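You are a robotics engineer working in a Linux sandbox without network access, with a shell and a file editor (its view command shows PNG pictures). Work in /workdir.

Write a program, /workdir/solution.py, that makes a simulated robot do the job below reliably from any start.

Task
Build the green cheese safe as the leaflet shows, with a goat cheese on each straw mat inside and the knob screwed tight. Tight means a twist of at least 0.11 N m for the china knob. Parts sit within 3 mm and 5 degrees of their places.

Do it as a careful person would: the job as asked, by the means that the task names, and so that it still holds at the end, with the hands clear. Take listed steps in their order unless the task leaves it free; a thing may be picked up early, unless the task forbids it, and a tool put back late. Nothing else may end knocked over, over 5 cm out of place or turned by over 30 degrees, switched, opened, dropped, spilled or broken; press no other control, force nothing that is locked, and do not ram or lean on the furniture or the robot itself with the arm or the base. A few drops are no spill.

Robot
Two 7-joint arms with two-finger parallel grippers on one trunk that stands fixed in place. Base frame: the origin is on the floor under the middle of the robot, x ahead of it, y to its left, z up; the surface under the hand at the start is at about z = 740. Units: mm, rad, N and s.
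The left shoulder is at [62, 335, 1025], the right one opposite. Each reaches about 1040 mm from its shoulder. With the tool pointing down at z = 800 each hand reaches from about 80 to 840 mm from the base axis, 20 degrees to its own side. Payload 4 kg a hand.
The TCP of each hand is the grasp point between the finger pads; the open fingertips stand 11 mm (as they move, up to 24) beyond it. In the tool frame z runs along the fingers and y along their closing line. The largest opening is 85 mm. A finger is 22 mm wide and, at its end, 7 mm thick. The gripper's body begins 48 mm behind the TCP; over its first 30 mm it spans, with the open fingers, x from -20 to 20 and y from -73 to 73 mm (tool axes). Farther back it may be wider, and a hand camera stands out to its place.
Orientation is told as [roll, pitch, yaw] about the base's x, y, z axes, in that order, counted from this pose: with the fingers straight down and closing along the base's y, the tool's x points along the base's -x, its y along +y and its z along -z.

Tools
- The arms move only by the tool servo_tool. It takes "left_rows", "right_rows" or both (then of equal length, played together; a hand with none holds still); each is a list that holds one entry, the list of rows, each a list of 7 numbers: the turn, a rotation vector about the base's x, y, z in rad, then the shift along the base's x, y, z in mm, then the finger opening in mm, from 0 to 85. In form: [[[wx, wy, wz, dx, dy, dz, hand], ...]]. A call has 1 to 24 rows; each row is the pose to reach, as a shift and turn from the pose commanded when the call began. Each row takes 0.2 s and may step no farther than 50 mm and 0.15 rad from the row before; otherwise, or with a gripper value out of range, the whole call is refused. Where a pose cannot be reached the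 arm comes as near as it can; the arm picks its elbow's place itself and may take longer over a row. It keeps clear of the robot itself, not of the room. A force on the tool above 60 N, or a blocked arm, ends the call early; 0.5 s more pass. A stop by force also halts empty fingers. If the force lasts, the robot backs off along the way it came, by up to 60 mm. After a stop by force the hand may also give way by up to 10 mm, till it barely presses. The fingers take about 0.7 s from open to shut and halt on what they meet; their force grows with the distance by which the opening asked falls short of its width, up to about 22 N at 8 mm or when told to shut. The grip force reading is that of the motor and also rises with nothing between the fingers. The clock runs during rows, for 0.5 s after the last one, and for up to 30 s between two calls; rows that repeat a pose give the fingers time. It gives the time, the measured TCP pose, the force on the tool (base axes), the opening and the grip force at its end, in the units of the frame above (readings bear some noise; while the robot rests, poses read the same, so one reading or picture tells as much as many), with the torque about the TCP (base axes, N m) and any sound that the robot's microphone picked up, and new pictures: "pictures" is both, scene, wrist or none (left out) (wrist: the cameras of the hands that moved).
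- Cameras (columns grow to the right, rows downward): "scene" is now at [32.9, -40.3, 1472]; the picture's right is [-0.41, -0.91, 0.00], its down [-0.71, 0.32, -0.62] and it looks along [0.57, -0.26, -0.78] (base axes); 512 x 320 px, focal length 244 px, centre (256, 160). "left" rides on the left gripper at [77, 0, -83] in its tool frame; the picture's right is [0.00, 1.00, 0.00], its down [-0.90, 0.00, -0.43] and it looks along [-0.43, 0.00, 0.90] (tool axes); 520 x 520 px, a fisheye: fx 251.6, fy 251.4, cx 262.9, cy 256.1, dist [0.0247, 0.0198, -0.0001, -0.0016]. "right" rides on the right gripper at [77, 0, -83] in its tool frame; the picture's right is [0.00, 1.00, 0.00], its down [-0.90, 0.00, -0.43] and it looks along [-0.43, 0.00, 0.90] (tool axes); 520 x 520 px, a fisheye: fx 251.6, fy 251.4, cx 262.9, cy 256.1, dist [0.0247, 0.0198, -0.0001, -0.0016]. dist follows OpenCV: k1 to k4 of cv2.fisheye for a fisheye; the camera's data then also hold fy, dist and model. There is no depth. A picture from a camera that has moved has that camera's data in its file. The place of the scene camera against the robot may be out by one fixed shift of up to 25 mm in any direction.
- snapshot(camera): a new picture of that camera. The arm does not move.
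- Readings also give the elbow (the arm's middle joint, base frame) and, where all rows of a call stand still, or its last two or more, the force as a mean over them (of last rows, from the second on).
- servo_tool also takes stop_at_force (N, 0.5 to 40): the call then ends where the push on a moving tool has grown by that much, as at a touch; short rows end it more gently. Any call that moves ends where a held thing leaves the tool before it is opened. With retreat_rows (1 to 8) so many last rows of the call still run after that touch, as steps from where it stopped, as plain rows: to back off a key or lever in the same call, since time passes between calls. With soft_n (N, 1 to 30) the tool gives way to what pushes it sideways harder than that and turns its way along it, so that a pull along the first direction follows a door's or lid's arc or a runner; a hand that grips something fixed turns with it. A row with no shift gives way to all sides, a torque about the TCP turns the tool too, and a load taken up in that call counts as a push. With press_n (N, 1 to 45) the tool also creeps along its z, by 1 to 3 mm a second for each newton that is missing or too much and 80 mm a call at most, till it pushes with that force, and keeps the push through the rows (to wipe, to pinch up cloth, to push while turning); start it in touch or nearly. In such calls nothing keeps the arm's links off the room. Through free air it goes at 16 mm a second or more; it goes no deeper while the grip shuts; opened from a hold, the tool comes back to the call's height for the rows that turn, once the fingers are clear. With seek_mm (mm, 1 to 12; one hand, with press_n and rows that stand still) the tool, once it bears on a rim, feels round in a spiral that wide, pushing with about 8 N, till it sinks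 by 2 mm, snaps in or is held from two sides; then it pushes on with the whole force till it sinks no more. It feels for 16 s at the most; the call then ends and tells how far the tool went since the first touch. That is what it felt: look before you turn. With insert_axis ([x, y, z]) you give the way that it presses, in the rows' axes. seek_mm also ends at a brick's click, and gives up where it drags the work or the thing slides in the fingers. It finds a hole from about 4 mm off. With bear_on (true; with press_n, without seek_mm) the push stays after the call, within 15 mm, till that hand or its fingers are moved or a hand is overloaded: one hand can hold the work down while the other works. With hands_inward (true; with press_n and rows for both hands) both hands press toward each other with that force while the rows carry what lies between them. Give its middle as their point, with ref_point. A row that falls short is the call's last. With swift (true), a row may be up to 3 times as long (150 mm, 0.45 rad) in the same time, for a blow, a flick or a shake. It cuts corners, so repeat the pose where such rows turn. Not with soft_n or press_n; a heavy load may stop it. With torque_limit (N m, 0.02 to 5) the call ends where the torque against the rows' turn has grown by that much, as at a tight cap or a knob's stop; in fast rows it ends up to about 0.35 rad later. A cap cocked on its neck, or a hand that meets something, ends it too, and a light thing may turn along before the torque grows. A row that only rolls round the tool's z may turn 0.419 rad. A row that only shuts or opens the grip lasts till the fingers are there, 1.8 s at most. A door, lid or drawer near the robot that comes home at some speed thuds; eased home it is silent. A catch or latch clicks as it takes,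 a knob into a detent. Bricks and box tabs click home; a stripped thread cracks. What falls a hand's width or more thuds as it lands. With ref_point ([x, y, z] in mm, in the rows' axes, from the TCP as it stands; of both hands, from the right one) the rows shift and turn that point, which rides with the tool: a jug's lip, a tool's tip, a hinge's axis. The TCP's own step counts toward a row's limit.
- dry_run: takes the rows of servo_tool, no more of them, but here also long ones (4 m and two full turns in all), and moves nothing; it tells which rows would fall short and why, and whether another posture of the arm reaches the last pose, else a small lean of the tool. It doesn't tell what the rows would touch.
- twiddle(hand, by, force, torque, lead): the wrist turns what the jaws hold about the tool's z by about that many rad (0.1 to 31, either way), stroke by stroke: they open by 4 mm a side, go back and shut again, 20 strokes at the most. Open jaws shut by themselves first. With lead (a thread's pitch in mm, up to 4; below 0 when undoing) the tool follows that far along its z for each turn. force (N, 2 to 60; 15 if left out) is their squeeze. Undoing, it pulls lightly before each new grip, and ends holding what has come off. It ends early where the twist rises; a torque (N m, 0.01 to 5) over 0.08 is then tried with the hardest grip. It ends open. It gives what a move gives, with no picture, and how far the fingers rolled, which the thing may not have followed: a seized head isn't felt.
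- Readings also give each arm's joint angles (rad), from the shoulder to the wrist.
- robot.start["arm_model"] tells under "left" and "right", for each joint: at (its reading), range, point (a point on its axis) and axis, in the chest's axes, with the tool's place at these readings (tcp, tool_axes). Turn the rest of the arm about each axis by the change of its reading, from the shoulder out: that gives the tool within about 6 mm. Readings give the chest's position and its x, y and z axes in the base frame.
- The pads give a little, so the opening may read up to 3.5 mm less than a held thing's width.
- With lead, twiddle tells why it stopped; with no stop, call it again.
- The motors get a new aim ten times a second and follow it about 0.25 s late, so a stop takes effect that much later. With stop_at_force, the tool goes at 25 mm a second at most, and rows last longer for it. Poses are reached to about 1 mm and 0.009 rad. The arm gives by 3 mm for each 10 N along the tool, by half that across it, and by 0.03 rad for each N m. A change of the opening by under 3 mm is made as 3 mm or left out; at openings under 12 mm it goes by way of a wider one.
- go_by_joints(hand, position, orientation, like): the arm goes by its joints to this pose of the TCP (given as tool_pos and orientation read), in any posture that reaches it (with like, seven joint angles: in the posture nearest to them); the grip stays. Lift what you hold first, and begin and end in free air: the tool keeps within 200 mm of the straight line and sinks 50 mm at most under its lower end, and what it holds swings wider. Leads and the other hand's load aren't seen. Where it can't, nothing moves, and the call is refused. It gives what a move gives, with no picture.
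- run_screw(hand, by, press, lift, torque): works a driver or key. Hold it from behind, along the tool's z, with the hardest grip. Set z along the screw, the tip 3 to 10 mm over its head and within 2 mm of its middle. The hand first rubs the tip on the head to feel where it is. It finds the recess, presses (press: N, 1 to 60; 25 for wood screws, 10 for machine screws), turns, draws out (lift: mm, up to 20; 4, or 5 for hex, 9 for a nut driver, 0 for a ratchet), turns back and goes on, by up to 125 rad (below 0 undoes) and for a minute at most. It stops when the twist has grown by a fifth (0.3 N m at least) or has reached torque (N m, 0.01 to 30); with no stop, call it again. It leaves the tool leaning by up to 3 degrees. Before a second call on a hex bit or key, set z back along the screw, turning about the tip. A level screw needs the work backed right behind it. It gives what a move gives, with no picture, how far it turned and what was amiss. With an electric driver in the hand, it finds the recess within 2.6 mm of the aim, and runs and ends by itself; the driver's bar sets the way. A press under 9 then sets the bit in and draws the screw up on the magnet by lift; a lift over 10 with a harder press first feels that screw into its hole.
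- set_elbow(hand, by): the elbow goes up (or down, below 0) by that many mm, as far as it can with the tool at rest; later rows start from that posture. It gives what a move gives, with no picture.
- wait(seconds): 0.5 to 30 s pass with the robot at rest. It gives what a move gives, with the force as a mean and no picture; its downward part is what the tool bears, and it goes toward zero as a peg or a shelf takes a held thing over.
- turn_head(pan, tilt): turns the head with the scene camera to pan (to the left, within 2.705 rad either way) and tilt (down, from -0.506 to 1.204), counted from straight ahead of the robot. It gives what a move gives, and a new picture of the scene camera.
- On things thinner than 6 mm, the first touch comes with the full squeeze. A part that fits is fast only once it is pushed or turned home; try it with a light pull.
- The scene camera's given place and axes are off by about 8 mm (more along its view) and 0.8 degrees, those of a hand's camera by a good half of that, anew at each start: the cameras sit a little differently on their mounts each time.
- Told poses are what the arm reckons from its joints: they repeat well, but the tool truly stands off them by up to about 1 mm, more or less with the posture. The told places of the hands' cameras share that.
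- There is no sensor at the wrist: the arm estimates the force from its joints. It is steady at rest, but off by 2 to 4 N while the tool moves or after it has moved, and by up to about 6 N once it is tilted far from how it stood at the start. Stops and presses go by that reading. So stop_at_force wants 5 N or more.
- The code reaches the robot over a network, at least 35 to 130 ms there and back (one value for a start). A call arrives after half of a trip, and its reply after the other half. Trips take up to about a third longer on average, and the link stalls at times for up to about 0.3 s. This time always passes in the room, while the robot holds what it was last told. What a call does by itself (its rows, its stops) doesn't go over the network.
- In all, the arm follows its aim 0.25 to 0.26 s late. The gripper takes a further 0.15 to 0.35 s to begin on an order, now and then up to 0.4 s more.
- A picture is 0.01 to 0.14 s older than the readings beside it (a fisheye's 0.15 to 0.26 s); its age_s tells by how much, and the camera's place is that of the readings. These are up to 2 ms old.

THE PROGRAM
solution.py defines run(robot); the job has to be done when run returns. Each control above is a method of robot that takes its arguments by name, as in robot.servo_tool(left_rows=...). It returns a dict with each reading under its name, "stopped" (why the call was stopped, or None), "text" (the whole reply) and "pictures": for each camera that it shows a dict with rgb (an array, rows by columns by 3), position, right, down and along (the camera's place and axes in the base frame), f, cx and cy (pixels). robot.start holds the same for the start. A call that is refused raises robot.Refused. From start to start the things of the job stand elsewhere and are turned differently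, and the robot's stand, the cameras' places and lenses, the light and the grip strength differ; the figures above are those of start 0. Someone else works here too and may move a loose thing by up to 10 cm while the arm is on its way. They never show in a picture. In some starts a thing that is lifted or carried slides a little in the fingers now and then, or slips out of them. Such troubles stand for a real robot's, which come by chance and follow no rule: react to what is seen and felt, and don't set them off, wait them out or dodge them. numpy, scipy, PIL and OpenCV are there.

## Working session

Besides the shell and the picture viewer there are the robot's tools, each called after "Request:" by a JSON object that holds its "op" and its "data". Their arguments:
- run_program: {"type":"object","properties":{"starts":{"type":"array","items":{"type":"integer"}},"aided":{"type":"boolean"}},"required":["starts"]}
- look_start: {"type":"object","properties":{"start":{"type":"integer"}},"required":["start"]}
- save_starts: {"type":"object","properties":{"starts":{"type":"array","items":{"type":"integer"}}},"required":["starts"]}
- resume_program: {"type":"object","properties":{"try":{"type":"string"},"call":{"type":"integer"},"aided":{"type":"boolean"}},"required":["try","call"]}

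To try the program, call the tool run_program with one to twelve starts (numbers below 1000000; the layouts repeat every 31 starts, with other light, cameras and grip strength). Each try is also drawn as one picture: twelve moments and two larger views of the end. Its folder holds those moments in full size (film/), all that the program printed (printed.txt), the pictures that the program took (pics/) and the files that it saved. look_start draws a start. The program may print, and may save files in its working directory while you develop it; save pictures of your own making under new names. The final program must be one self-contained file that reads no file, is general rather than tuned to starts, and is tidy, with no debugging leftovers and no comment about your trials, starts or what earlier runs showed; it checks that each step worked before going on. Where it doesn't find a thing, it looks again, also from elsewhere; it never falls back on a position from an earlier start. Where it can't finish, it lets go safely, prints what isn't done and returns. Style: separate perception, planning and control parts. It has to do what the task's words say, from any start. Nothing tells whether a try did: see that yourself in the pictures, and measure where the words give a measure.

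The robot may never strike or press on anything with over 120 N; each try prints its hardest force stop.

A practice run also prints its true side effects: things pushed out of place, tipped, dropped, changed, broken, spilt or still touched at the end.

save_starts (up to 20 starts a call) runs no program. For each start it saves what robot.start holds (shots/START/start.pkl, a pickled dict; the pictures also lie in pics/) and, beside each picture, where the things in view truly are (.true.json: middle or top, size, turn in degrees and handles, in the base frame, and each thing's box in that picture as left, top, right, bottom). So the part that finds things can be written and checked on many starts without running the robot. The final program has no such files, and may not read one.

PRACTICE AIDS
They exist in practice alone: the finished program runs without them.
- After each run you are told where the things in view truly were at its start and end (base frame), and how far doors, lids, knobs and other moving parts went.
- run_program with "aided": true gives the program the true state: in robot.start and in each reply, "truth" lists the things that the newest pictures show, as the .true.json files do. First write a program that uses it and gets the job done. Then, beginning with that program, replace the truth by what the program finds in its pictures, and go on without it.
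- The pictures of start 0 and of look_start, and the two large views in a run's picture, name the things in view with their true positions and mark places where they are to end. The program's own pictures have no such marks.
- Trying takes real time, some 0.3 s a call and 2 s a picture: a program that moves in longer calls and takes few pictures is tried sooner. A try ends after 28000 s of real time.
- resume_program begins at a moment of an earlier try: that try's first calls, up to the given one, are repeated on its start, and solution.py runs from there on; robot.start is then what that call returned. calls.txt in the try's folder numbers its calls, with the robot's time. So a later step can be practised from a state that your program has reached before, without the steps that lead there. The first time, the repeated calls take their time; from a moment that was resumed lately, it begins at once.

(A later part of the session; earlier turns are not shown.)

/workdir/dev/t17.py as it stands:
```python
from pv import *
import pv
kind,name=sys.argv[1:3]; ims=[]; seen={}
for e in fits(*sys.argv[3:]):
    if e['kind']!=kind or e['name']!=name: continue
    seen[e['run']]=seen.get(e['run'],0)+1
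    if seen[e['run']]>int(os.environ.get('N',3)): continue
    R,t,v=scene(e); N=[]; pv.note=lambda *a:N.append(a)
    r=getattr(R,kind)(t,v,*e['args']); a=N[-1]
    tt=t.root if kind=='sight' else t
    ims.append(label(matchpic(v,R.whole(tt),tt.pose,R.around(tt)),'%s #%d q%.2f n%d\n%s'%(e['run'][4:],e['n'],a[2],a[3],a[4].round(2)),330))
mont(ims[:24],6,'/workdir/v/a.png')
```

View /workdir/v/b.png

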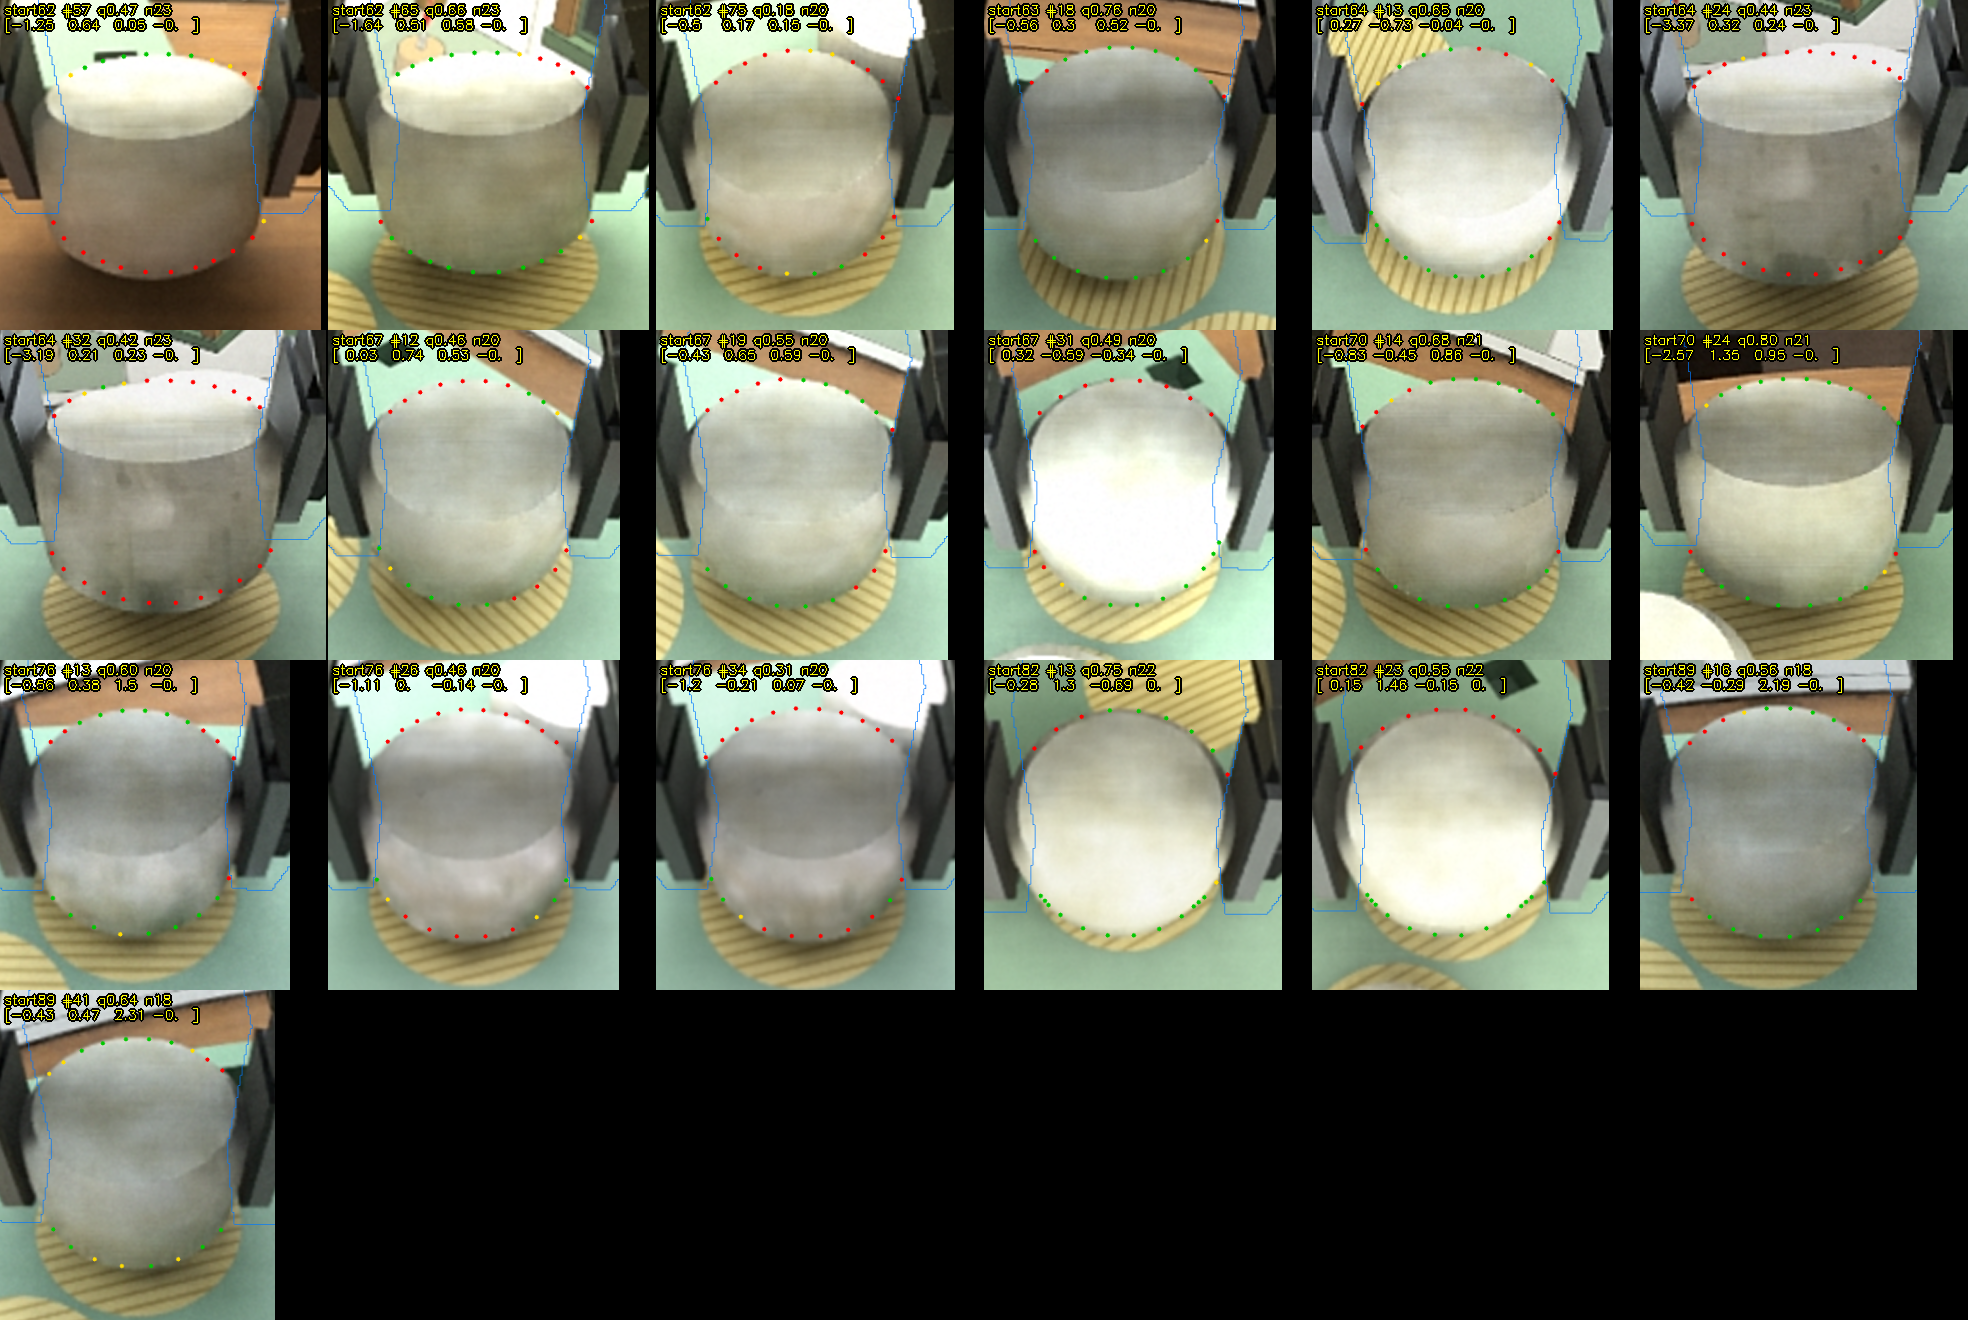

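```bash
cd /workdir/dev; N=7 python3 t17.py sight_held post '010_*'; cp ../v/a.png ../v/b.png; N=6 python3 t17.py sight_held panel '010_*'; cp ../v/a.png ../v/d.png; cut -c1-200 ../runs/010_start62/notes.txt | grep -v -e ' update ' -e ' grooves ' -e survey -e search | head -40;  cut -c1-200 ../runs/010_start63/notes.txt | grep -v -e ' update ' -e ' grooves ' -e search | head -14; grep -h -e pinch ../runs/010_*/notes.txt; grep -h 'dry.*short' ../runs/010_*/notes.txt | cut -c1-200
```

```text
2 19s unwound right [-0.83 0.24 -0.67 1.66 0.15 1.29 2.88] None
7 34s calibrate 8 [-1.81 3.16 -7.36 0.003 -0.005 0.003] [0.26 0.40 0.27] 0.93
7 34s calibrate 9 [1.82 -1.33 2.83 0.001 -0.007 0.000] [0.22 0.43 0.20] 0.98
8 34s dry right 10 ok
8 34s move cheese right 1.16 0.000 [590.3 -181.3 768.0]
10 51s sight cheese 0.000 30 [0.000 0.000 0.000] [10.0 10.0 0.50]
10 51s PRINT Looking again: the cheese is not where it was
14 59s dry right 10 right hand would fall short: row 3, 4, 5, 6, 7 (row 3: the arm would meet the other arm; short by 59.0 mm and 0.0 rad; another posture of the arm reaches the last pose)
15 59s dry right 10 right hand would fall short: row 3, 4, 5, 6, 7 (row 3: the arm would meet the other arm; short by 59.0 mm and 0.07 rad; another posture of the arm reaches the last pose)
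16 59s dry right 10 right hand would fall short: row 3, 4, 5, 6, 7 (row 3: the arm would meet the other arm; short by 59.0 mm and 0.07 rad; another posture of the arm reaches the last pose)
17 59s dry right 12 right hand would fall short: row 5, 6, 7, 8, 9 (row 5: the arm would meet the other arm; short by 61.0 mm and 0.75 rad; another posture of the arm reaches the last pose)
18 59s dry right 12 right hand would fall short: row 5, 6, 7, 8, 9 (row 5: the arm would meet the other arm; short by 61.0 mm and 0.89 rad; another posture of the arm reaches the last pose)
19 59s dry right 12 right hand would fall short: row 5, 6, 7, 8, 9 (row 5: the arm would meet the other arm; short by 61.0 mm and 0.89 rad; another posture of the arm reaches the last pose)
20 59s dry right 10 right hand would fall short: row 3, 4, 5, 6, 7, 8, 9, 10 (row 3: the arm would meet the other arm; short by 57.0 mm and 0.052 rad; another posture of the arm reaches the last pose)
21 59s dry left 9 left hand would fall short: row 6, 7, 8, 9 (row 6: the arm would meet the other arm; short by 33.0 mm and 0.017 rad; no clear posture reaches the last pose from here; it does with th
22 59s dry left 9 left hand would fall short: row 7, 8, 9 (row 7: the arm would meet the other arm; short by 173.0 mm and 0.052 rad; no clear posture reaches the last pose from here; it does with the 
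23 59s dry right 10 right hand would fall short: row 3, 4, 5, 6, 7, 8, 9, 10 (row 3: the arm would meet the other arm; short by 68.0 mm and 0.087 rad; another posture of the arm reaches the last pose)
24 59s dry left 9 left hand would fall short: row 6, 7, 8, 9 (row 6: the arm would meet the other arm; short by 10.0 mm and 0.017 rad; no clear posture reaches the last pose from here; it does with th
25 59s dry left 9 left hand would fall short: row 7, 8, 9 (row 7: the arm would meet the other arm; short by 148.0 mm and 0.157 rad; no clear posture reaches the last pose from here; it does with the 
26 59s dry left 10 left hand would fall short: row 8, 9, 10 (row 8: the arm would meet the other arm; short by 70.0 mm and 0.017 rad; no clear posture reaches the last pose from here; it does with the
27 59s dry left 10 left hand would fall short: row 8, 9, 10 (row 8: the arm would meet the other arm; short by 63.0 mm and 0.017 rad; no clear posture reaches the last pose from here; it does with the
28 59s dry right 10 right hand would fall short: row 3, 4, 5, 6, 7, 8, 9, 10 (row 3: the arm would meet the other arm; short by 68.0 mm and 0.087 rad; another posture of the arm reaches the last pose)
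29 59s dry left 9 left hand would fall short: row 7, 8, 9 (row 7: the arm would meet the other arm; short by 64.0 mm and 0.332 rad; no clear posture reaches the last pose from here; it does with the t
30 59s dry left 9 left hand would fall short: row 7, 8, 9 (row 7: the arm would meet the other arm; short by 64.0 mm and 0.279 rad; no clear posture reaches the last pose from here; it does with the t
31 59s dry left 11 left hand would fall short: row 9, 10, 11 (row 9: the arm would meet the other arm; short by 148.0 mm and 0.052 rad; no clear posture reaches the last pose from here; it does with t
32 59s dry right 12 right hand would fall short: row 5, 6, 7, 8, 9, 10, 11, 12 (row 5: the arm would meet the other arm; short by 31.0 mm and 0.401 rad; another posture of the arm reaches the last pos
33 59s dry left 12 left hand would fall short: row 9, 10, 11, 12 (row 9: the arm would meet the other arm; short by 14.0 mm and 0.0 rad; no clear posture reaches the last pose from here; it does with 
34 59s dry left 10 left hand would fall short: row 7, 8, 9, 10 (row 7: the arm would meet the other arm; short by 102.0 mm and 0.0 rad; another posture of the arm reaches the last pose)
35 59s dry left 10 left hand would fall short: row 7, 8, 9, 10 (row 7: the arm would meet the other arm; short by 103.0 mm and 0.0 rad; another posture of the arm reaches the last pose)
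36 59s dry left 10 left hand would fall short: row 7, 8, 9, 10 (row 7: the arm would meet the other arm; short by 102.0 mm and 0.07 rad; another posture of the arm reaches the last pose)
37 59s dry left 13 left hand would fall short: row 10, 11, 12, 13 (row 10: the arm would meet the other arm; short by 101.0 mm and 0.0 rad; another posture of the arm reaches the last pose)
38 59s dry left 14 left hand would fall short: row 11, 12, 13, 14 (row 11: the arm would meet the other arm; short by 100.0 mm and 0.0 rad; another posture of the arm reaches the last pose)
39 59s dry left 10 left hand would fall short: row 7, 8, 9, 10 (row 7: the arm would meet the other arm; short by 64.0 mm and 0.0 rad; another posture of the arm reaches the last pose)
40 59s dry left 10 left hand would fall short: row 7, 8, 9, 10 (row 7: the arm would meet the other arm; short by 68.0 mm and 0.0 rad; no clear posture reaches the last pose from here; it does with th
41 59s dry left 10 left hand would fall short: row 7, 8, 9, 10 (row 7: the arm would meet the other arm; short by 25.0 mm and 0.017 rad; another posture of the arm reaches the last pose)
42 59s dry left 10 left hand would fall short: row 7, 8, 9, 10 (row 7: the arm would meet the other arm; short by 120.0 mm and 0.0 rad; another posture of the arm reaches the last pose)
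43 59s dry left 10 left hand would fall short: row 7, 8, 9, 10 (row 7: the arm would meet the other arm; short by 73.0 mm and 0.0 rad; no clear posture reaches the last pose from here; it does with th
44 59s dry left 12 left hand would fall short: row 9, 10, 11, 12 (row 9: the arm would meet the other arm; short by 18.0 mm and 0.0 rad; another posture of the arm reaches the last pose)
45 59s dry left 12 left hand would fall short: row 9, 10, 11, 12 (row 9: the arm would meet the other arm; short by 43.0 mm and 0.0 rad; another posture of the arm reaches the last pose)
46 59s dry left 14 left hand would fall short: row 11, 12, 13, 14 (row 11: the arm would meet the other arm; short by 68.0 mm and 0.0 rad; no clear posture reaches the last pose from here; it does wit
5 14s calibrate 10 [0.068 0.90 7.03 -0.001 0.016 -0.003] [0.24 0.33 0.16] 0.97
5 14s calibrate 7 [2.37 -4.17 -4.43 0.002 0.003 0.000] [0.32 0.51 0.31] 0.90
5 14s survey [] <roof 585,263,768 err -0.0,-0.6,0.5 y-0 t0> <floor 526,54,754 err -0.7,0.3,0.0 y-1 t0> <rack 491,-205,752 err 0.6,-0.5,0.0 y-0 t0> <holder 640,-260,750 err -0.1,-1.0,0.0 y0 t0> <leafle
6 14s dry left 11 ok
6 14s move cheese left 1.02 0.000 [549.6 74.9 768.0]
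8 31s sight cheese 0.000 30 [0.000 0.000 0.000] [10.0 10.0 0.50]
8 31s PRINT Looking again: the cheese is not where it was
11 39s survey [] <roof 585,264,768 err -0.1,-0.5,0.5 y-0 t0> <floor 526,54,754 err -0.6,0.4,0.0 y-1 t0> <rack 491,-204,752 err 0.9,-0.3,0.0 y-0 t0> <holder 640,-260,750 err -0.1,-1.0,0.0 y0 t0> <leafl
12 39s dry left 10 ok
12 39s move cheese left 0.40 0.000 [549.7 75.0 768.0]
14 47s sight cheese 0.93 30 [0.43 -0.28 -0.023] [0.29 0.18 0.39]
14 47s grasp cheese <cheese 501,420,756 err 0.4,0.1,0.0 t0>
16 51s pinch 48.2 49.7 2.80
16 51s gripped 49.7 2.80
54 75s pinch 48.2 49.1 2.40
73 119s pinch 48.2 49.6 3.30
16 51s pinch 48.2 49.7 2.80
10 34s pinch 48.2 49.1 1.30
11 35s pinch 47.7 49.1 1.90
21 56s pinch 48.2 48.8 20.5
22 57s pinch 48.7 49.7 2.20
10 36s pinch 48.2 49.2 2.20
27 78s pinch 48.2 49.5 1.20
28 82s pinch 47.7 49.2 10.2
29 83s pinch 48.2 49.2 3.20
11 36s pinch 48.2 49.3 9.30
12 38s pinch 48.7 49.6 1.50
22 61s pinch 48.2 49.6 2.00
11 37s pinch 48.2 49.2 3.00
24 67s pinch 48.2 49.6 3.00
11 34s pinch 48.2 49.2 2.00
20 51s pinch 48.2 49.2 1.30
21 53s pinch 47.7 50.1 2.20
14 46s pinch 48.2 49.2 2.80
39 105s pinch 48.2 49.2 3.30
14 59s dry right 10 right hand would fall short: row 3, 4, 5, 6, 7 (row 3: the arm would meet the other arm; short by 59.0 mm and 0.0 rad; another posture of the arm reaches the last pose)
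15 59s dry right 10 right hand would fall short: row 3, 4, 5, 6, 7 (row 3: the arm would meet the other arm; short by 59.0 mm and 0.07 rad; another posture of the arm reaches the last pose)
16 59s dry right 10 right hand would fall short: row 3, 4, 5, 6, 7 (row 3: the arm would meet the other arm; short by 59.0 mm and 0.07 rad; another posture of the arm reaches the last pose)
17 59s dry right 12 right hand would fall short: row 5, 6, 7, 8, 9 (row 5: the arm would meet the other arm; short by 61.0 mm and 0.75 rad; another posture of the arm reaches the last pose)
18 59s dry right 12 right hand would fall short: row 5, 6, 7, 8, 9 (row 5: the arm would meet the other arm; short by 61.0 mm and 0.89 rad; another posture of the arm reaches the last pose)
19 59s dry right 12 right hand would fall short: row 5, 6, 7, 8, 9 (row 5: the arm would meet the other arm; short by 61.0 mm and 0.89 rad; another posture of the arm reaches the last pose)
20 59s dry right 10 right hand would fall short: row 3, 4, 5, 6, 7, 8, 9, 10 (row 3: the arm would meet the other arm; short by 57.0 mm and 0.052 rad; another posture of the arm reaches the last pose)
21 59s dry left 9 left hand would fall short: row 6, 7, 8, 9 (row 6: the arm would meet the other arm; short by 33.0 mm and 0.017 rad; no clear posture reaches the last pose from here; it does with th
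22 59s dry left 9 left hand would fall short: row 7, 8, 9 (row 7: the arm would meet the other arm; short by 173.0 mm and 0.052 rad; no clear posture reaches the last pose from here; it does with the 
23 59s dry right 10 right hand would fall short: row 3, 4, 5, 6, 7, 8, 9, 10 (row 3: the arm would meet the other arm; short by 68.0 mm and 0.087 rad; another posture of the arm reaches the last pose)
24 59s dry left 9 left hand would fall short: row 6, 7, 8, 9 (row 6: the arm would meet the other arm; short by 10.0 mm and 0.017 rad; no clear posture reaches the last pose from here; it does with th
25 59s dry left 9 left hand would fall short: row 7, 8, 9 (row 7: the arm would meet the other arm; short by 148.0 mm and 0.157 rad; no clear posture reaches the last pose from here; it does with the 
26 59s dry left 10 left hand would fall short: row 8, 9, 10 (row 8: the arm would meet the other arm; short by 70.0 mm and 0.017 rad; no clear posture reaches the last pose from here; it does with the
27 59s dry left 10 left hand would fall short: row 8, 9, 10 (row 8: the arm would meet the other arm; short by 63.0 mm and 0.017 rad; no clear posture reaches the last pose from here; it does with the
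28 59s dry right 10 right hand would fall short: row 3, 4, 5, 6, 7, 8, 9, 10 (row 3: the arm would meet the other arm; short by 68.0 mm and 0.087 rad; another posture of the arm reaches the last pose)
29 59s dry left 9 left hand would fall short: row 7, 8, 9 (row 7: the arm would meet the other arm; short by 64.0 mm and 0.332 rad; no clear posture reaches the last pose from here; it does with the t
30 59s dry left 9 left hand would fall short: row 7, 8, 9 (row 7: the arm would meet the other arm; short by 64.0 mm and 0.279 rad; no clear posture reaches the last pose from here; it does with the t
31 59s dry left 11 left hand would fall short: row 9, 10, 11 (row 9: the arm would meet the other arm; short by 148.0 mm and 0.052 rad; no clear posture reaches the last pose from here; it does with t
32 59s dry right 12 right hand would fall short: row 5, 6, 7, 8, 9, 10, 11, 12 (row 5: the arm would meet the other arm; short by 31.0 mm and 0.401 rad; another posture of the arm reaches the last pos
33 59s dry left 12 left hand would fall short: row 9, 10, 11, 12 (row 9: the arm would meet the other arm; short by 14.0 mm and 0.0 rad; no clear posture reaches the last pose from here; it does with 
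34 59s dry left 10 left hand would fall short: row 7, 8, 9, 10 (row 7: the arm would meet the other arm; short by 102.0 mm and 0.0 rad; another posture of the arm reaches the last pose)
35 59s dry left 10 left hand would fall short: row 7, 8, 9, 10 (row 7: the arm would meet the other arm; short by 103.0 mm and 0.0 rad; another posture of the arm reaches the last pose)
36 59s dry left 10 left hand would fall short: row 7, 8, 9, 10 (row 7: the arm would meet the other arm; short by 102.0 mm and 0.07 rad; another posture of the arm reaches the last pose)
37 59s dry left 13 left hand would fall short: row 10, 11, 12, 13 (row 10: the arm would meet the other arm; short by 101.0 mm and 0.0 rad; another posture of the arm reaches the last pose)
38 59s dry left 14 left hand would fall short: row 11, 12, 13, 14 (row 11: the arm would meet the other arm; short by 100.0 mm and 0.0 rad; another posture of the arm reaches the last pose)
39 59s dry left 10 left hand would fall short: row 7, 8, 9, 10 (row 7: the arm would meet the other arm; short by 64.0 mm and 0.0 rad; another posture of the arm reaches the last pose)
40 59s dry left 10 left hand would fall short: row 7, 8, 9, 10 (row 7: the arm would meet the other arm; short by 68.0 mm and 0.0 rad; no clear posture reaches the last pose from here; it does with th
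41 59s dry left 10 left hand would fall short: row 7, 8, 9, 10 (row 7: the arm would meet the other arm; short by 25.0 mm and 0.017 rad; another posture of the arm reaches the last pose)
42 59s dry left 10 left hand would fall short: row 7, 8, 9, 10 (row 7: the arm would meet the other arm; short by 120.0 mm and 0.0 rad; another posture of the arm reaches the last pose)
43 59s dry left 10 left hand would fall short: row 7, 8, 9, 10 (row 7: the arm would meet the other arm; short by 73.0 mm and 0.0 rad; no clear posture reaches the last pose from here; it does with th
44 59s dry left 12 left hand would fall short: row 9, 10, 11, 12 (row 9: the arm would meet the other arm; short by 18.0 mm and 0.0 rad; another posture of the arm reaches the last pose)
45 59s dry left 12 left hand would fall short: row 9, 10, 11, 12 (row 9: the arm would meet the other arm; short by 43.0 mm and 0.0 rad; another posture of the arm reaches the last pose)
46 59s dry left 14 left hand would fall short: row 11, 12, 13, 14 (row 11: the arm would meet the other arm; short by 68.0 mm and 0.0 rad; no clear posture reaches the last pose from here; it does wit
47 59s dry left 13 left hand would fall short: row 10, 11, 12, 13 (row 10: the arm would meet the other arm; short by 75.0 mm and 0.0 rad; no clear posture reaches the last pose from here; it does wit
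48 59s dry left 14 left hand would fall short: row 11, 12, 13, 14 (row 11: the arm would meet the other arm; short by 116.0 mm and 0.0 rad; another posture of the arm reaches the last pose)
49 59s dry right 11 right hand would fall short: row 3, 4, 5, 6, 7, 8, 9, 10, 11 (row 3: the arm would meet the other arm; short by 160.0 mm and 0.209 rad; another posture of the arm reaches the last 
69 111s dry right 12 right hand would fall short: row 3, 4, 5, 6, 7, 8, 9, 10, 11, 12 (row 3: the arm would meet the other arm; short by 132.0 mm and 0.035 rad; no clear posture reaches the last pose 
25 69s dry right 9 right hand would fall short: row 3, 4, 5, 6, 7, 8, 9 (row 3: the arm would meet the other arm; short by 42.0 mm and 0.017 rad; no clear posture reaches the last pose from here; it d
32 83s dry right 9 right hand would fall short: row 3, 4, 5, 6, 7, 8, 9 (row 3: the arm would meet the other arm; short by 42.0 mm and 0.017 rad; no clear posture reaches the last pose from here; it d
39 98s dry right 9 right hand would fall short: row 3, 4, 5, 6, 7, 8, 9 (row 3: the arm would meet the other arm; short by 45.0 mm and 0.017 rad; no clear posture reaches the last pose from here; it d
46 112s dry right 9 right hand would fall short: row 3, 4, 5, 6, 7, 8, 9 (row 3: the arm would meet the other arm; short by 43.0 mm and 0.017 rad; no clear posture reaches the last pose from here; it 
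53 127s dry right 9 right hand would fall short: row 3, 4, 5, 6, 7, 8, 9 (row 3: the arm would meet the other arm; short by 42.0 mm and 0.017 rad; no clear posture reaches the last pose from here; it 
60 141s dry right 9 right hand would fall short: row 3, 4, 5, 6, 7, 8, 9 (row 3: the arm would meet the other arm; short by 43.0 mm and 0.017 rad; no clear posture reaches the last pose from here; it 
97 245s dry left 12 left hand would fall short: row 5, 6, 7, 8, 9, 10 (row 5: the arm would meet the other arm; short by 151.0 mm and 0.052 rad; another posture of the arm reaches the last pose)
98 245s dry left 12 left hand would fall short: row 4, 5, 6, 7, 8, 9, 10 (row 4: the arm would meet the other arm; short by 32.0 mm and 0.0 rad; another posture of the arm reaches the last pose)
28 72s dry right 10 right hand would fall short: row 8, 9, 10 (row 8: the arm would meet the other arm; short by 151.0 mm and 0.803 rad; no clear posture reaches the last pose from here; it does with 
29 72s dry right 11 right hand would fall short: row 8, 9, 10, 11 (row 8: the arm would meet the other arm; short by 37.0 mm and 0.262 rad; no clear posture reaches the last pose from here; it does wi
30 72s dry right 10 right hand would fall short: row 7, 8, 9, 10 (row 7: the arm would meet the other arm; short by 6.0 mm and 0.035 rad; no clear posture reaches the last pose from here; it does with
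31 72s dry right 11 right hand would fall short: row 8, 9, 10, 11 (row 8: the arm would meet the other arm; short by 30.0 mm and 0.209 rad; no clear posture reaches the last pose from here; it does wi
32 72s dry right 15 right hand would fall short: row 12, 13, 14, 15 (row 12: the arm would meet the other arm; short by 62.0 mm and 0.384 rad; no clear posture reaches the last pose from here)
33 72s dry right 15 right hand would fall short: row 12, 13, 14, 15 (row 12: the arm would meet the other arm; short by 76.0 mm and 0.611 rad; no clear posture reaches the last pose from here)
34 72s dry right 17 right hand would fall short: row 12, 13, 14, 15, 16, 17 (row 12: the arm would meet the other arm; short by 3.0 mm and 0.035 rad; no clear posture reaches the last pose from here; 
35 72s dry right 17 right hand would fall short: row 12, 13, 14, 15, 16, 17 (row 12: the arm would meet the other arm; short by 25.0 mm and 0.436 rad; no clear posture reaches the last pose from here;
36 72s dry right 15 right hand would fall short: row 12, 13, 14, 15 (row 12: the arm would meet the other arm; short by 62.0 mm and 0.384 rad; no clear posture reaches the last pose from here; it does
37 72s dry right 15 right hand would fall short: row 12, 13, 14, 15 (row 12: the arm would meet the other arm; short by 76.0 mm and 0.611 rad; no clear posture reaches the last pose from here; it does
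38 72s dry right 10 right hand would fall short: row 8, 9, 10 (row 8: the arm would meet the other arm; short by 156.0 mm and 0.838 rad; no clear posture reaches the last pose from here; it does with 
39 72s dry right 11 right hand would fall short: row 8, 9, 10, 11 (row 8: the arm would meet the other arm; short by 19.0 mm and 0.122 rad; no clear posture reaches the last pose from here; it does wi
40 72s dry right 17 right hand would fall short: row 12, 13, 14, 15, 16, 17 (row 12: the arm would meet the other arm; short by 35.0 mm and 0.506 rad; no clear posture reaches the last pose from here;
41 72s dry right 17 right hand would fall short: row 12, 13, 14, 15, 16, 17 (row 12: the arm would meet the other arm; short by 4.0 mm and 0.175 rad; no clear posture reaches the last pose from here; 
42 72s dry right 15 right hand would fall short: row 12, 13, 14, 15 (row 12: the arm would meet the other arm; short by 57.0 mm and 0.349 rad; no clear posture reaches the last pose from here; it does
43 72s dry right 15 right hand would fall short: row 12, 13, 14, 15 (row 12: the arm would meet the other arm; short by 77.0 mm and 0.628 rad; no clear posture reaches the last pose from here; it does
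6 14s dry left 12 left hand would fall short: row 12 (row 12: the arm would meet the other arm; short by 10.0 mm and 0.0 rad; no clear posture reaches the last pose from here; it does with the tool tu
```

View /workdir/v/b.png

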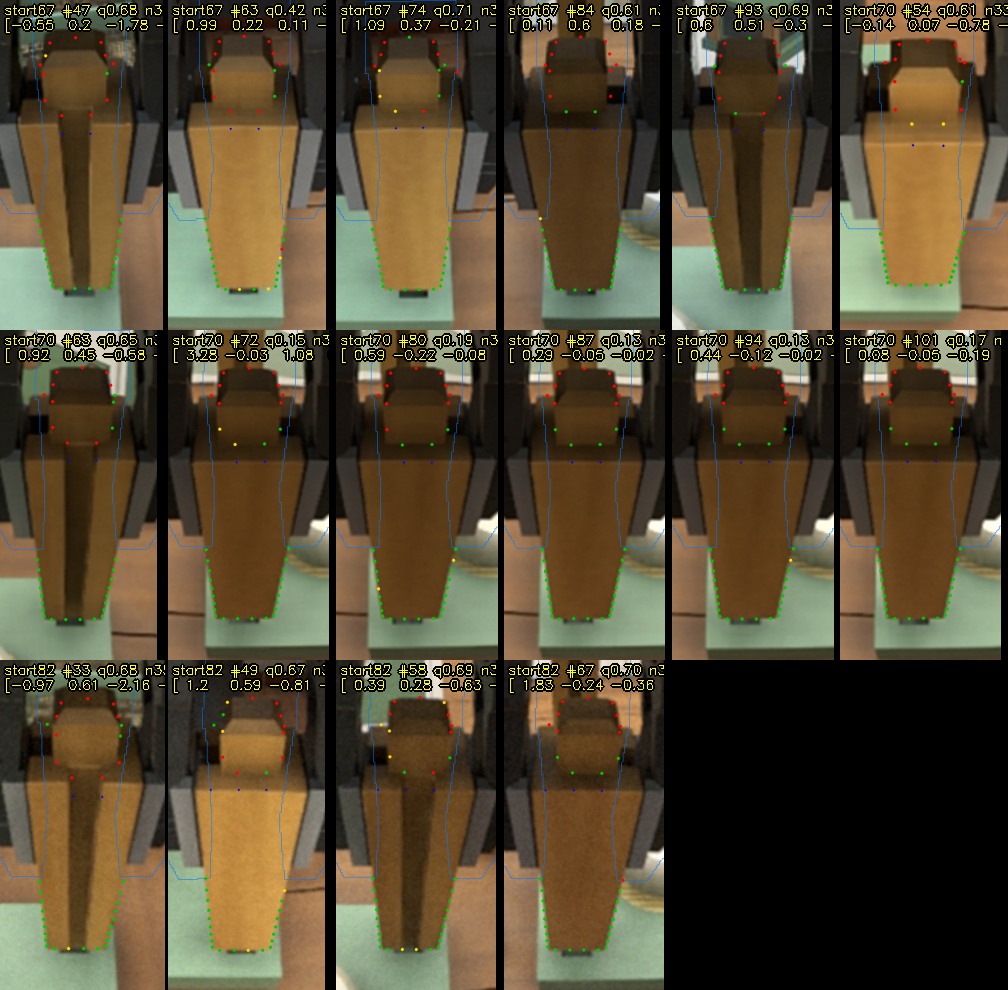

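View /workdir/v/d.png

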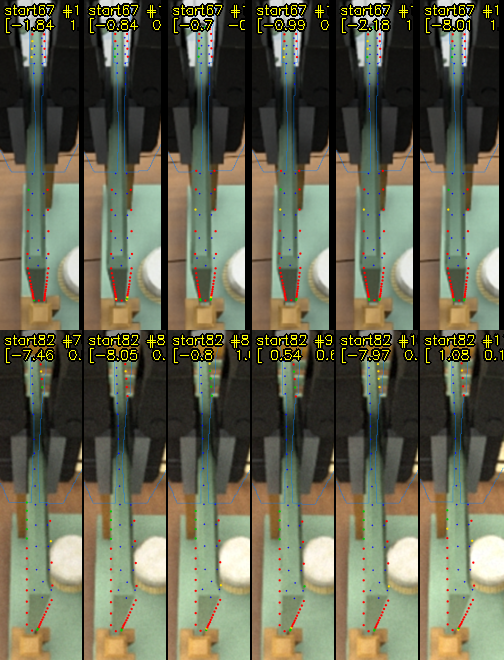

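```bash
cd /workdir; ls; wc -l src/*.py dev/*.py; cat src/a_head.py src/b_kit.py
```

```text
dev
lay.py
pics
runs
shots
solution.py
src
start0
v
   119 src/a_head.py
   119 src/b_kit.py
   237 src/c_view.py
   305 src/d_find.py
   280 src/e_plan.py
   339 src/f_ctrl.py
   110 src/g_job.py
     5 dev/build.py
    51 dev/devtail.py
    32 dev/dims.py
    23 dev/e1.py
    38 dev/e2.py
    49 dev/e3.py
    37 dev/e4.py
    13 dev/e5.py
    45 dev/e6.py
     7 dev/laytab.py
     9 dev/mont.py
    44 dev/plansim.py
    68 dev/pv.py
    26 dev/reach.py
    41 dev/rp.py
    15 dev/t1.py
    19 dev/t10.py
    14 dev/t11.py
    16 dev/t12.py
     6 dev/t13.py
    14 dev/t14.py
    15 dev/t15.py
    19 dev/t16.py
    12 dev/t17.py
    14 dev/t2.py
     7 dev/t3.py
    26 dev/t4.py
    32 dev/t5.py
    44 dev/t6.py
     6 dev/t7.py
     7 dev/t8.py
    31 dev/t9.py
    36 dev/vis.py
    42 dev/xlib.py
  2372 total
"""Builds the cheese safe: cheeses on the mats, posts, panels, roof, knob screwed tight.

Parts of this file: geometry, the kit, perception, planning, control, the job.
Units are mm, rad and N; poses are 4x4 matrices in the robot's base frame.
"""
import functools
import itertools
from collections import namedtuple

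import cv2
import numpy as np
from scipy.spatial import ConvexHull
from scipy.spatial.transform import Rotation, Slerp


# =====================================================================================
# Geometry
# =====================================================================================

UP = np.array([0.0, 0.0, 1.0])
QUARTER = np.pi / 2
TOOL_DOWN = np.diag([-1.0, 1.0, -1.0])


def frame(place=(0, 0, 0), turn=None):
    pose = np.eye(4)
    pose[:3, 3] = place
    if turn is not None:
        pose[:3, :3] = turn
    return pose


def spin(vector):
    return Rotation.from_rotvec(np.asarray(vector, float)).as_matrix()


def flat(x, y, z=0.0, yaw=0.0):
    """A level pose."""
    return frame((x, y, z), spin(yaw * UP))


def turned(yaw):
    return flat(0, 0, 0, yaw)


def twist(six):
    """The pose given by a shift and a rotation vector."""
    return frame(six[:3], spin(six[3:]))


def inverse(pose):
    return frame(-pose[:3, :3].T @ pose[:3, 3], pose[:3, :3].T)


def carry(pose, points):
    return np.asarray(points, float) @ pose[:3, :3].T + pose[:3, 3]


def shifted(pose, by):
    return frame(pose[:3, 3] + by, pose[:3, :3])


def raised(pose, by):
    return shifted(pose, by * UP)


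def levelled(pose, z):
    return flat(*pose[:2, 3], z, yaw_of(pose))


def tool_pose(x, y, z, yaw=0.0, lean=0.0):
    """A tool that points down, but for a lean about the fingers' closing line."""
    return frame((x, y, z), spin(yaw * UP) @ spin((0, -lean, 0)) @ TOOL_DOWN)


def wrap(angle, period=2 * np.pi):
    return (angle + period / 2) % period - period / 2


def yaw_of(pose):
    return float(np.arctan2(pose[1, 0], pose[0, 0]))


def tilt_of(pose):
    return float(np.arccos(np.clip(pose[2, 2], -1, 1)))


def turn_between(start, end):
    return Rotation.from_matrix(end[:3, :3] @ start[:3, :3].T).as_rotvec()


def distance(one, other):
    """The distance of two poses as seen from above."""
    return float(np.linalg.norm(one[:2, 3] - other[:2, 3]))


def unit(vectors):
    return vectors / (np.linalg.norm(vectors, axis=-1, keepdims=True) + 1e-12)


def degrees(start, end, step):
    return np.radians(np.arange(start, end, step))


def slab(*levels):
    """Corners of stacked rectangles, each given as (height, half length, half width)."""
    return np.array([(i * a, j * b, z) for z, a, b in levels for i in (-1, 1) for j in (-1, 1)], float)


def ring(radius, z, sides=24):
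    angles = np.arange(sides) * 2 * np.pi / sides
    return np.column_stack([radius * np.cos(angles), radius * np.sin(angles), np.full(sides, float(z))])


def lathe(*levels):
    """Corners of a round body, given as (height, radius) pairs."""
    return np.vstack([ring(radius, z) for z, radius in levels])


# =====================================================================================
# The kit: sizes and outlines of its parts
# =====================================================================================

TABLE = 740.0
FLOOR_HEIGHT = 28.0
PLATE_HALF = 88.0
POST_OFFSET = 68.0
POST_BODY = 100.0
TENON = 14.0
PANEL_HEIGHT = 99.0
HOLDER_HEIGHT, RACK_SEAT = 20.0, 5.0
ROOF_PLATE, BOSS_TOP, STUD_TOP = 12.0, 45.0, 57.0
CORNERS = [(i * POST_OFFSET, j * POST_OFFSET) for i, j in ((-1, -1), (1, -1), (1, 1), (-1, 1))]

# How lightness, green against red, and blue against green rise on leaving a part's outline.
GREEN = (0.0, -1.0, 0.0)
WOOD = (0.0, 0.0, 1.0)
WHITE = (0.0, -0.3, -1.0)
PALE = (-0.4, -1.0, 0.0)
DARK = (0.5, 0.0, 0.0)
UNSEEN = (0.0, 0.0, 0.0)

# An edge is cut into runs: middle, half span, the two faces' normals, outward side, cue, sharpness.
MIDDLE, SPAN, FACE_A, FACE_B, OUTWARD, CUE = (slice(k, k + 3) for k in range(0, 18, 3))
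SHARP = 18
RUN_LENGTH = 7.0


def edge_runs(start, end, face_a, face_b, outward, cue, sharp):
    count = max(1, int(round(np.linalg.norm(end - start) / RUN_LENGTH)))
    step = (end - start) / count
    return [np.r_[start + step * (k + 0.5), step * 0.35, face_a, face_b, outward, cue, sharp] for k in range(count)]


class Shape:
    """Convex solids, and the edges by which they and their markings show in a picture."""

    def __init__(self, runs=(), solids=()):
        self.runs = np.array(runs, float).reshape(-1, SHARP + 1)
        self.solids = list(solids)

    @classmethod
    def solid(cls, corners, cue, creases=False):
        hull = ConvexHull(corners)
        planes, runs = hull.equations, []
        for one, others in enumerate(hull.neighbors):
            for other in others:
                a, b = planes[one, :3], planes[other, :3]
                if other > one and a @ b < 0.9999 and any(cue):
                    ends = hull.points[np.intersect1d(hull.simplices[one], hull.simplices[other])]
                    runs += edge_runs(*ends, a, b, unit(a + b), cue, creases and a @ b < 0.8)
        return cls(runs, [(np.unique(planes.round(5) + 0.0, axis=0), hull.points[hull.vertices])])

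    @classmethod
    def marking(cls, outline, cue):
        """A level figure whose corners run anticlockwise."""
        runs = []
        for start, end in zip(outline, np.roll(outline, -1, axis=0)):
            runs += edge_runs(start, end, UP, -UP, unit(np.cross(end - start, UP)), cue, False)
        return cls(runs)

    def __add__(self, other):
        return Shape(np.vstack([self.runs, other.runs]), self.solids + other.solids)

    def at(self, pose):
        turn, runs = pose[:3, :3], self.runs.copy()
        runs[:, MIDDLE] = carry(pose, runs[:, MIDDLE])
        for part in (SPAN, FACE_A, FACE_B, OUTWARD):
            runs[:, part] = runs[:, part] @ turn.T
        return Shape(runs, [(planes @ inverse(pose), carry(pose, corners)) for planes, corners in self.solids])

    def unseen(self):
        """The same bodies as a mere hindrance to the view."""
        return Shape((), self.solids)


def square_hole(x, y, z, half):
    return Shape.marking(np.array([(x + i * half, y + j * half, z)
                                   for i, j in ((-1, -1), (1, -1), (1, 1), (-1, 1))]), DARK)


def join(shapes):
    return sum(shapes, Shape())


def plate(height, hole):
    return (Shape.solid(slab((0, PLATE_HALF, PLATE_HALF), (height, PLATE_HALF, PLATE_HALF)), GREEN, True)
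            + join(square_hole(x, y, height, hole / 2) for x, y in CORNERS))


# Each thing has its origin in the middle of the face on which it rests. A post's is in its lower
# shoulder, and its grooves face +x and +y. The leaflet's is in its front foot, and it leans toward +x.
FLOOR = plate(FLOOR_HEIGHT, 14.6)
CHEESE = Shape.solid(lathe((0, 20.5), (5, 25), (27, 25), (32, 20.5)), WHITE)
POST = (Shape.solid(slab((0, 13, 13), (POST_BODY, 13, 13)), WOOD, True)
        + Shape.solid(slab((POST_BODY, 7, 7), (POST_BODY + 10, 7, 7), (POST_BODY + TENON, 5, 5)), WOOD)
        + Shape.solid(slab((-TENON, 5, 5), (0, 7, 7)), UNSEEN))
PANEL = Shape.solid(slab((0, 56, 1.7), (4, 59.5, 3), (95, 59.5, 3), (PANEL_HEIGHT, 56, 1.7)), GREEN, True)
ROOF = (plate(ROOF_PLATE, 16.0) + Shape.solid(slab((ROOF_PLATE, 54, 54), (29, 20, 20)), UNSEEN)
        + Shape.solid(lathe((29, 17), (BOSS_TOP, 17)), WOOD)
        + Shape.solid(lathe((BOSS_TOP, 3), (STUD_TOP, 3)), UNSEEN))
KNOB = (Shape.solid(lathe((15, 15), (18, 16.5), (28, 16.5), (34, 11.3)), WHITE)
        + Shape.solid(lathe((0, 11.5), (15, 11.5)), UNSEEN))
HOLDER = Shape.solid(slab((0, 26, 108), (HOLDER_HEIGHT, 26, 108)), PALE, True)
RACK = Shape.solid(slab((0, 72, 80), (24, 72, 80)), PALE, True)
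LEAFLET = Shape.solid(slab((0, 96, 210), (265, 2, 210)) + (96, 0, 0), WHITE)

POST_SLOTS = [flat(0, y, HOLDER_HEIGHT) for y in (-87, -29, 29, 87)]
PANEL_SLOTS = [flat(0, y, RACK_SEAT) for y in (-63, -21, 21, 63)]

# The parts' places on the floor, and the knob's on the roof.
MAT_PLACES = [flat(22 * side, 22 * side, FLOOR_HEIGHT) for side in (-1, 1)]
POST_PLACES = [turned(k * QUARTER) @ flat(-POST_OFFSET, -POST_OFFSET, FLOOR_HEIGHT) for k in range(4)]
PANEL_PLACES = [turned(k * QUARTER) @ flat(0, -POST_OFFSET, FLOOR_HEIGHT) for k in range(4)]
ROOF_PLACE = flat(0, 0, FLOOR_HEIGHT + POST_BODY)
KNOB_PLACE = flat(0, 0, BOSS_TOP)
```

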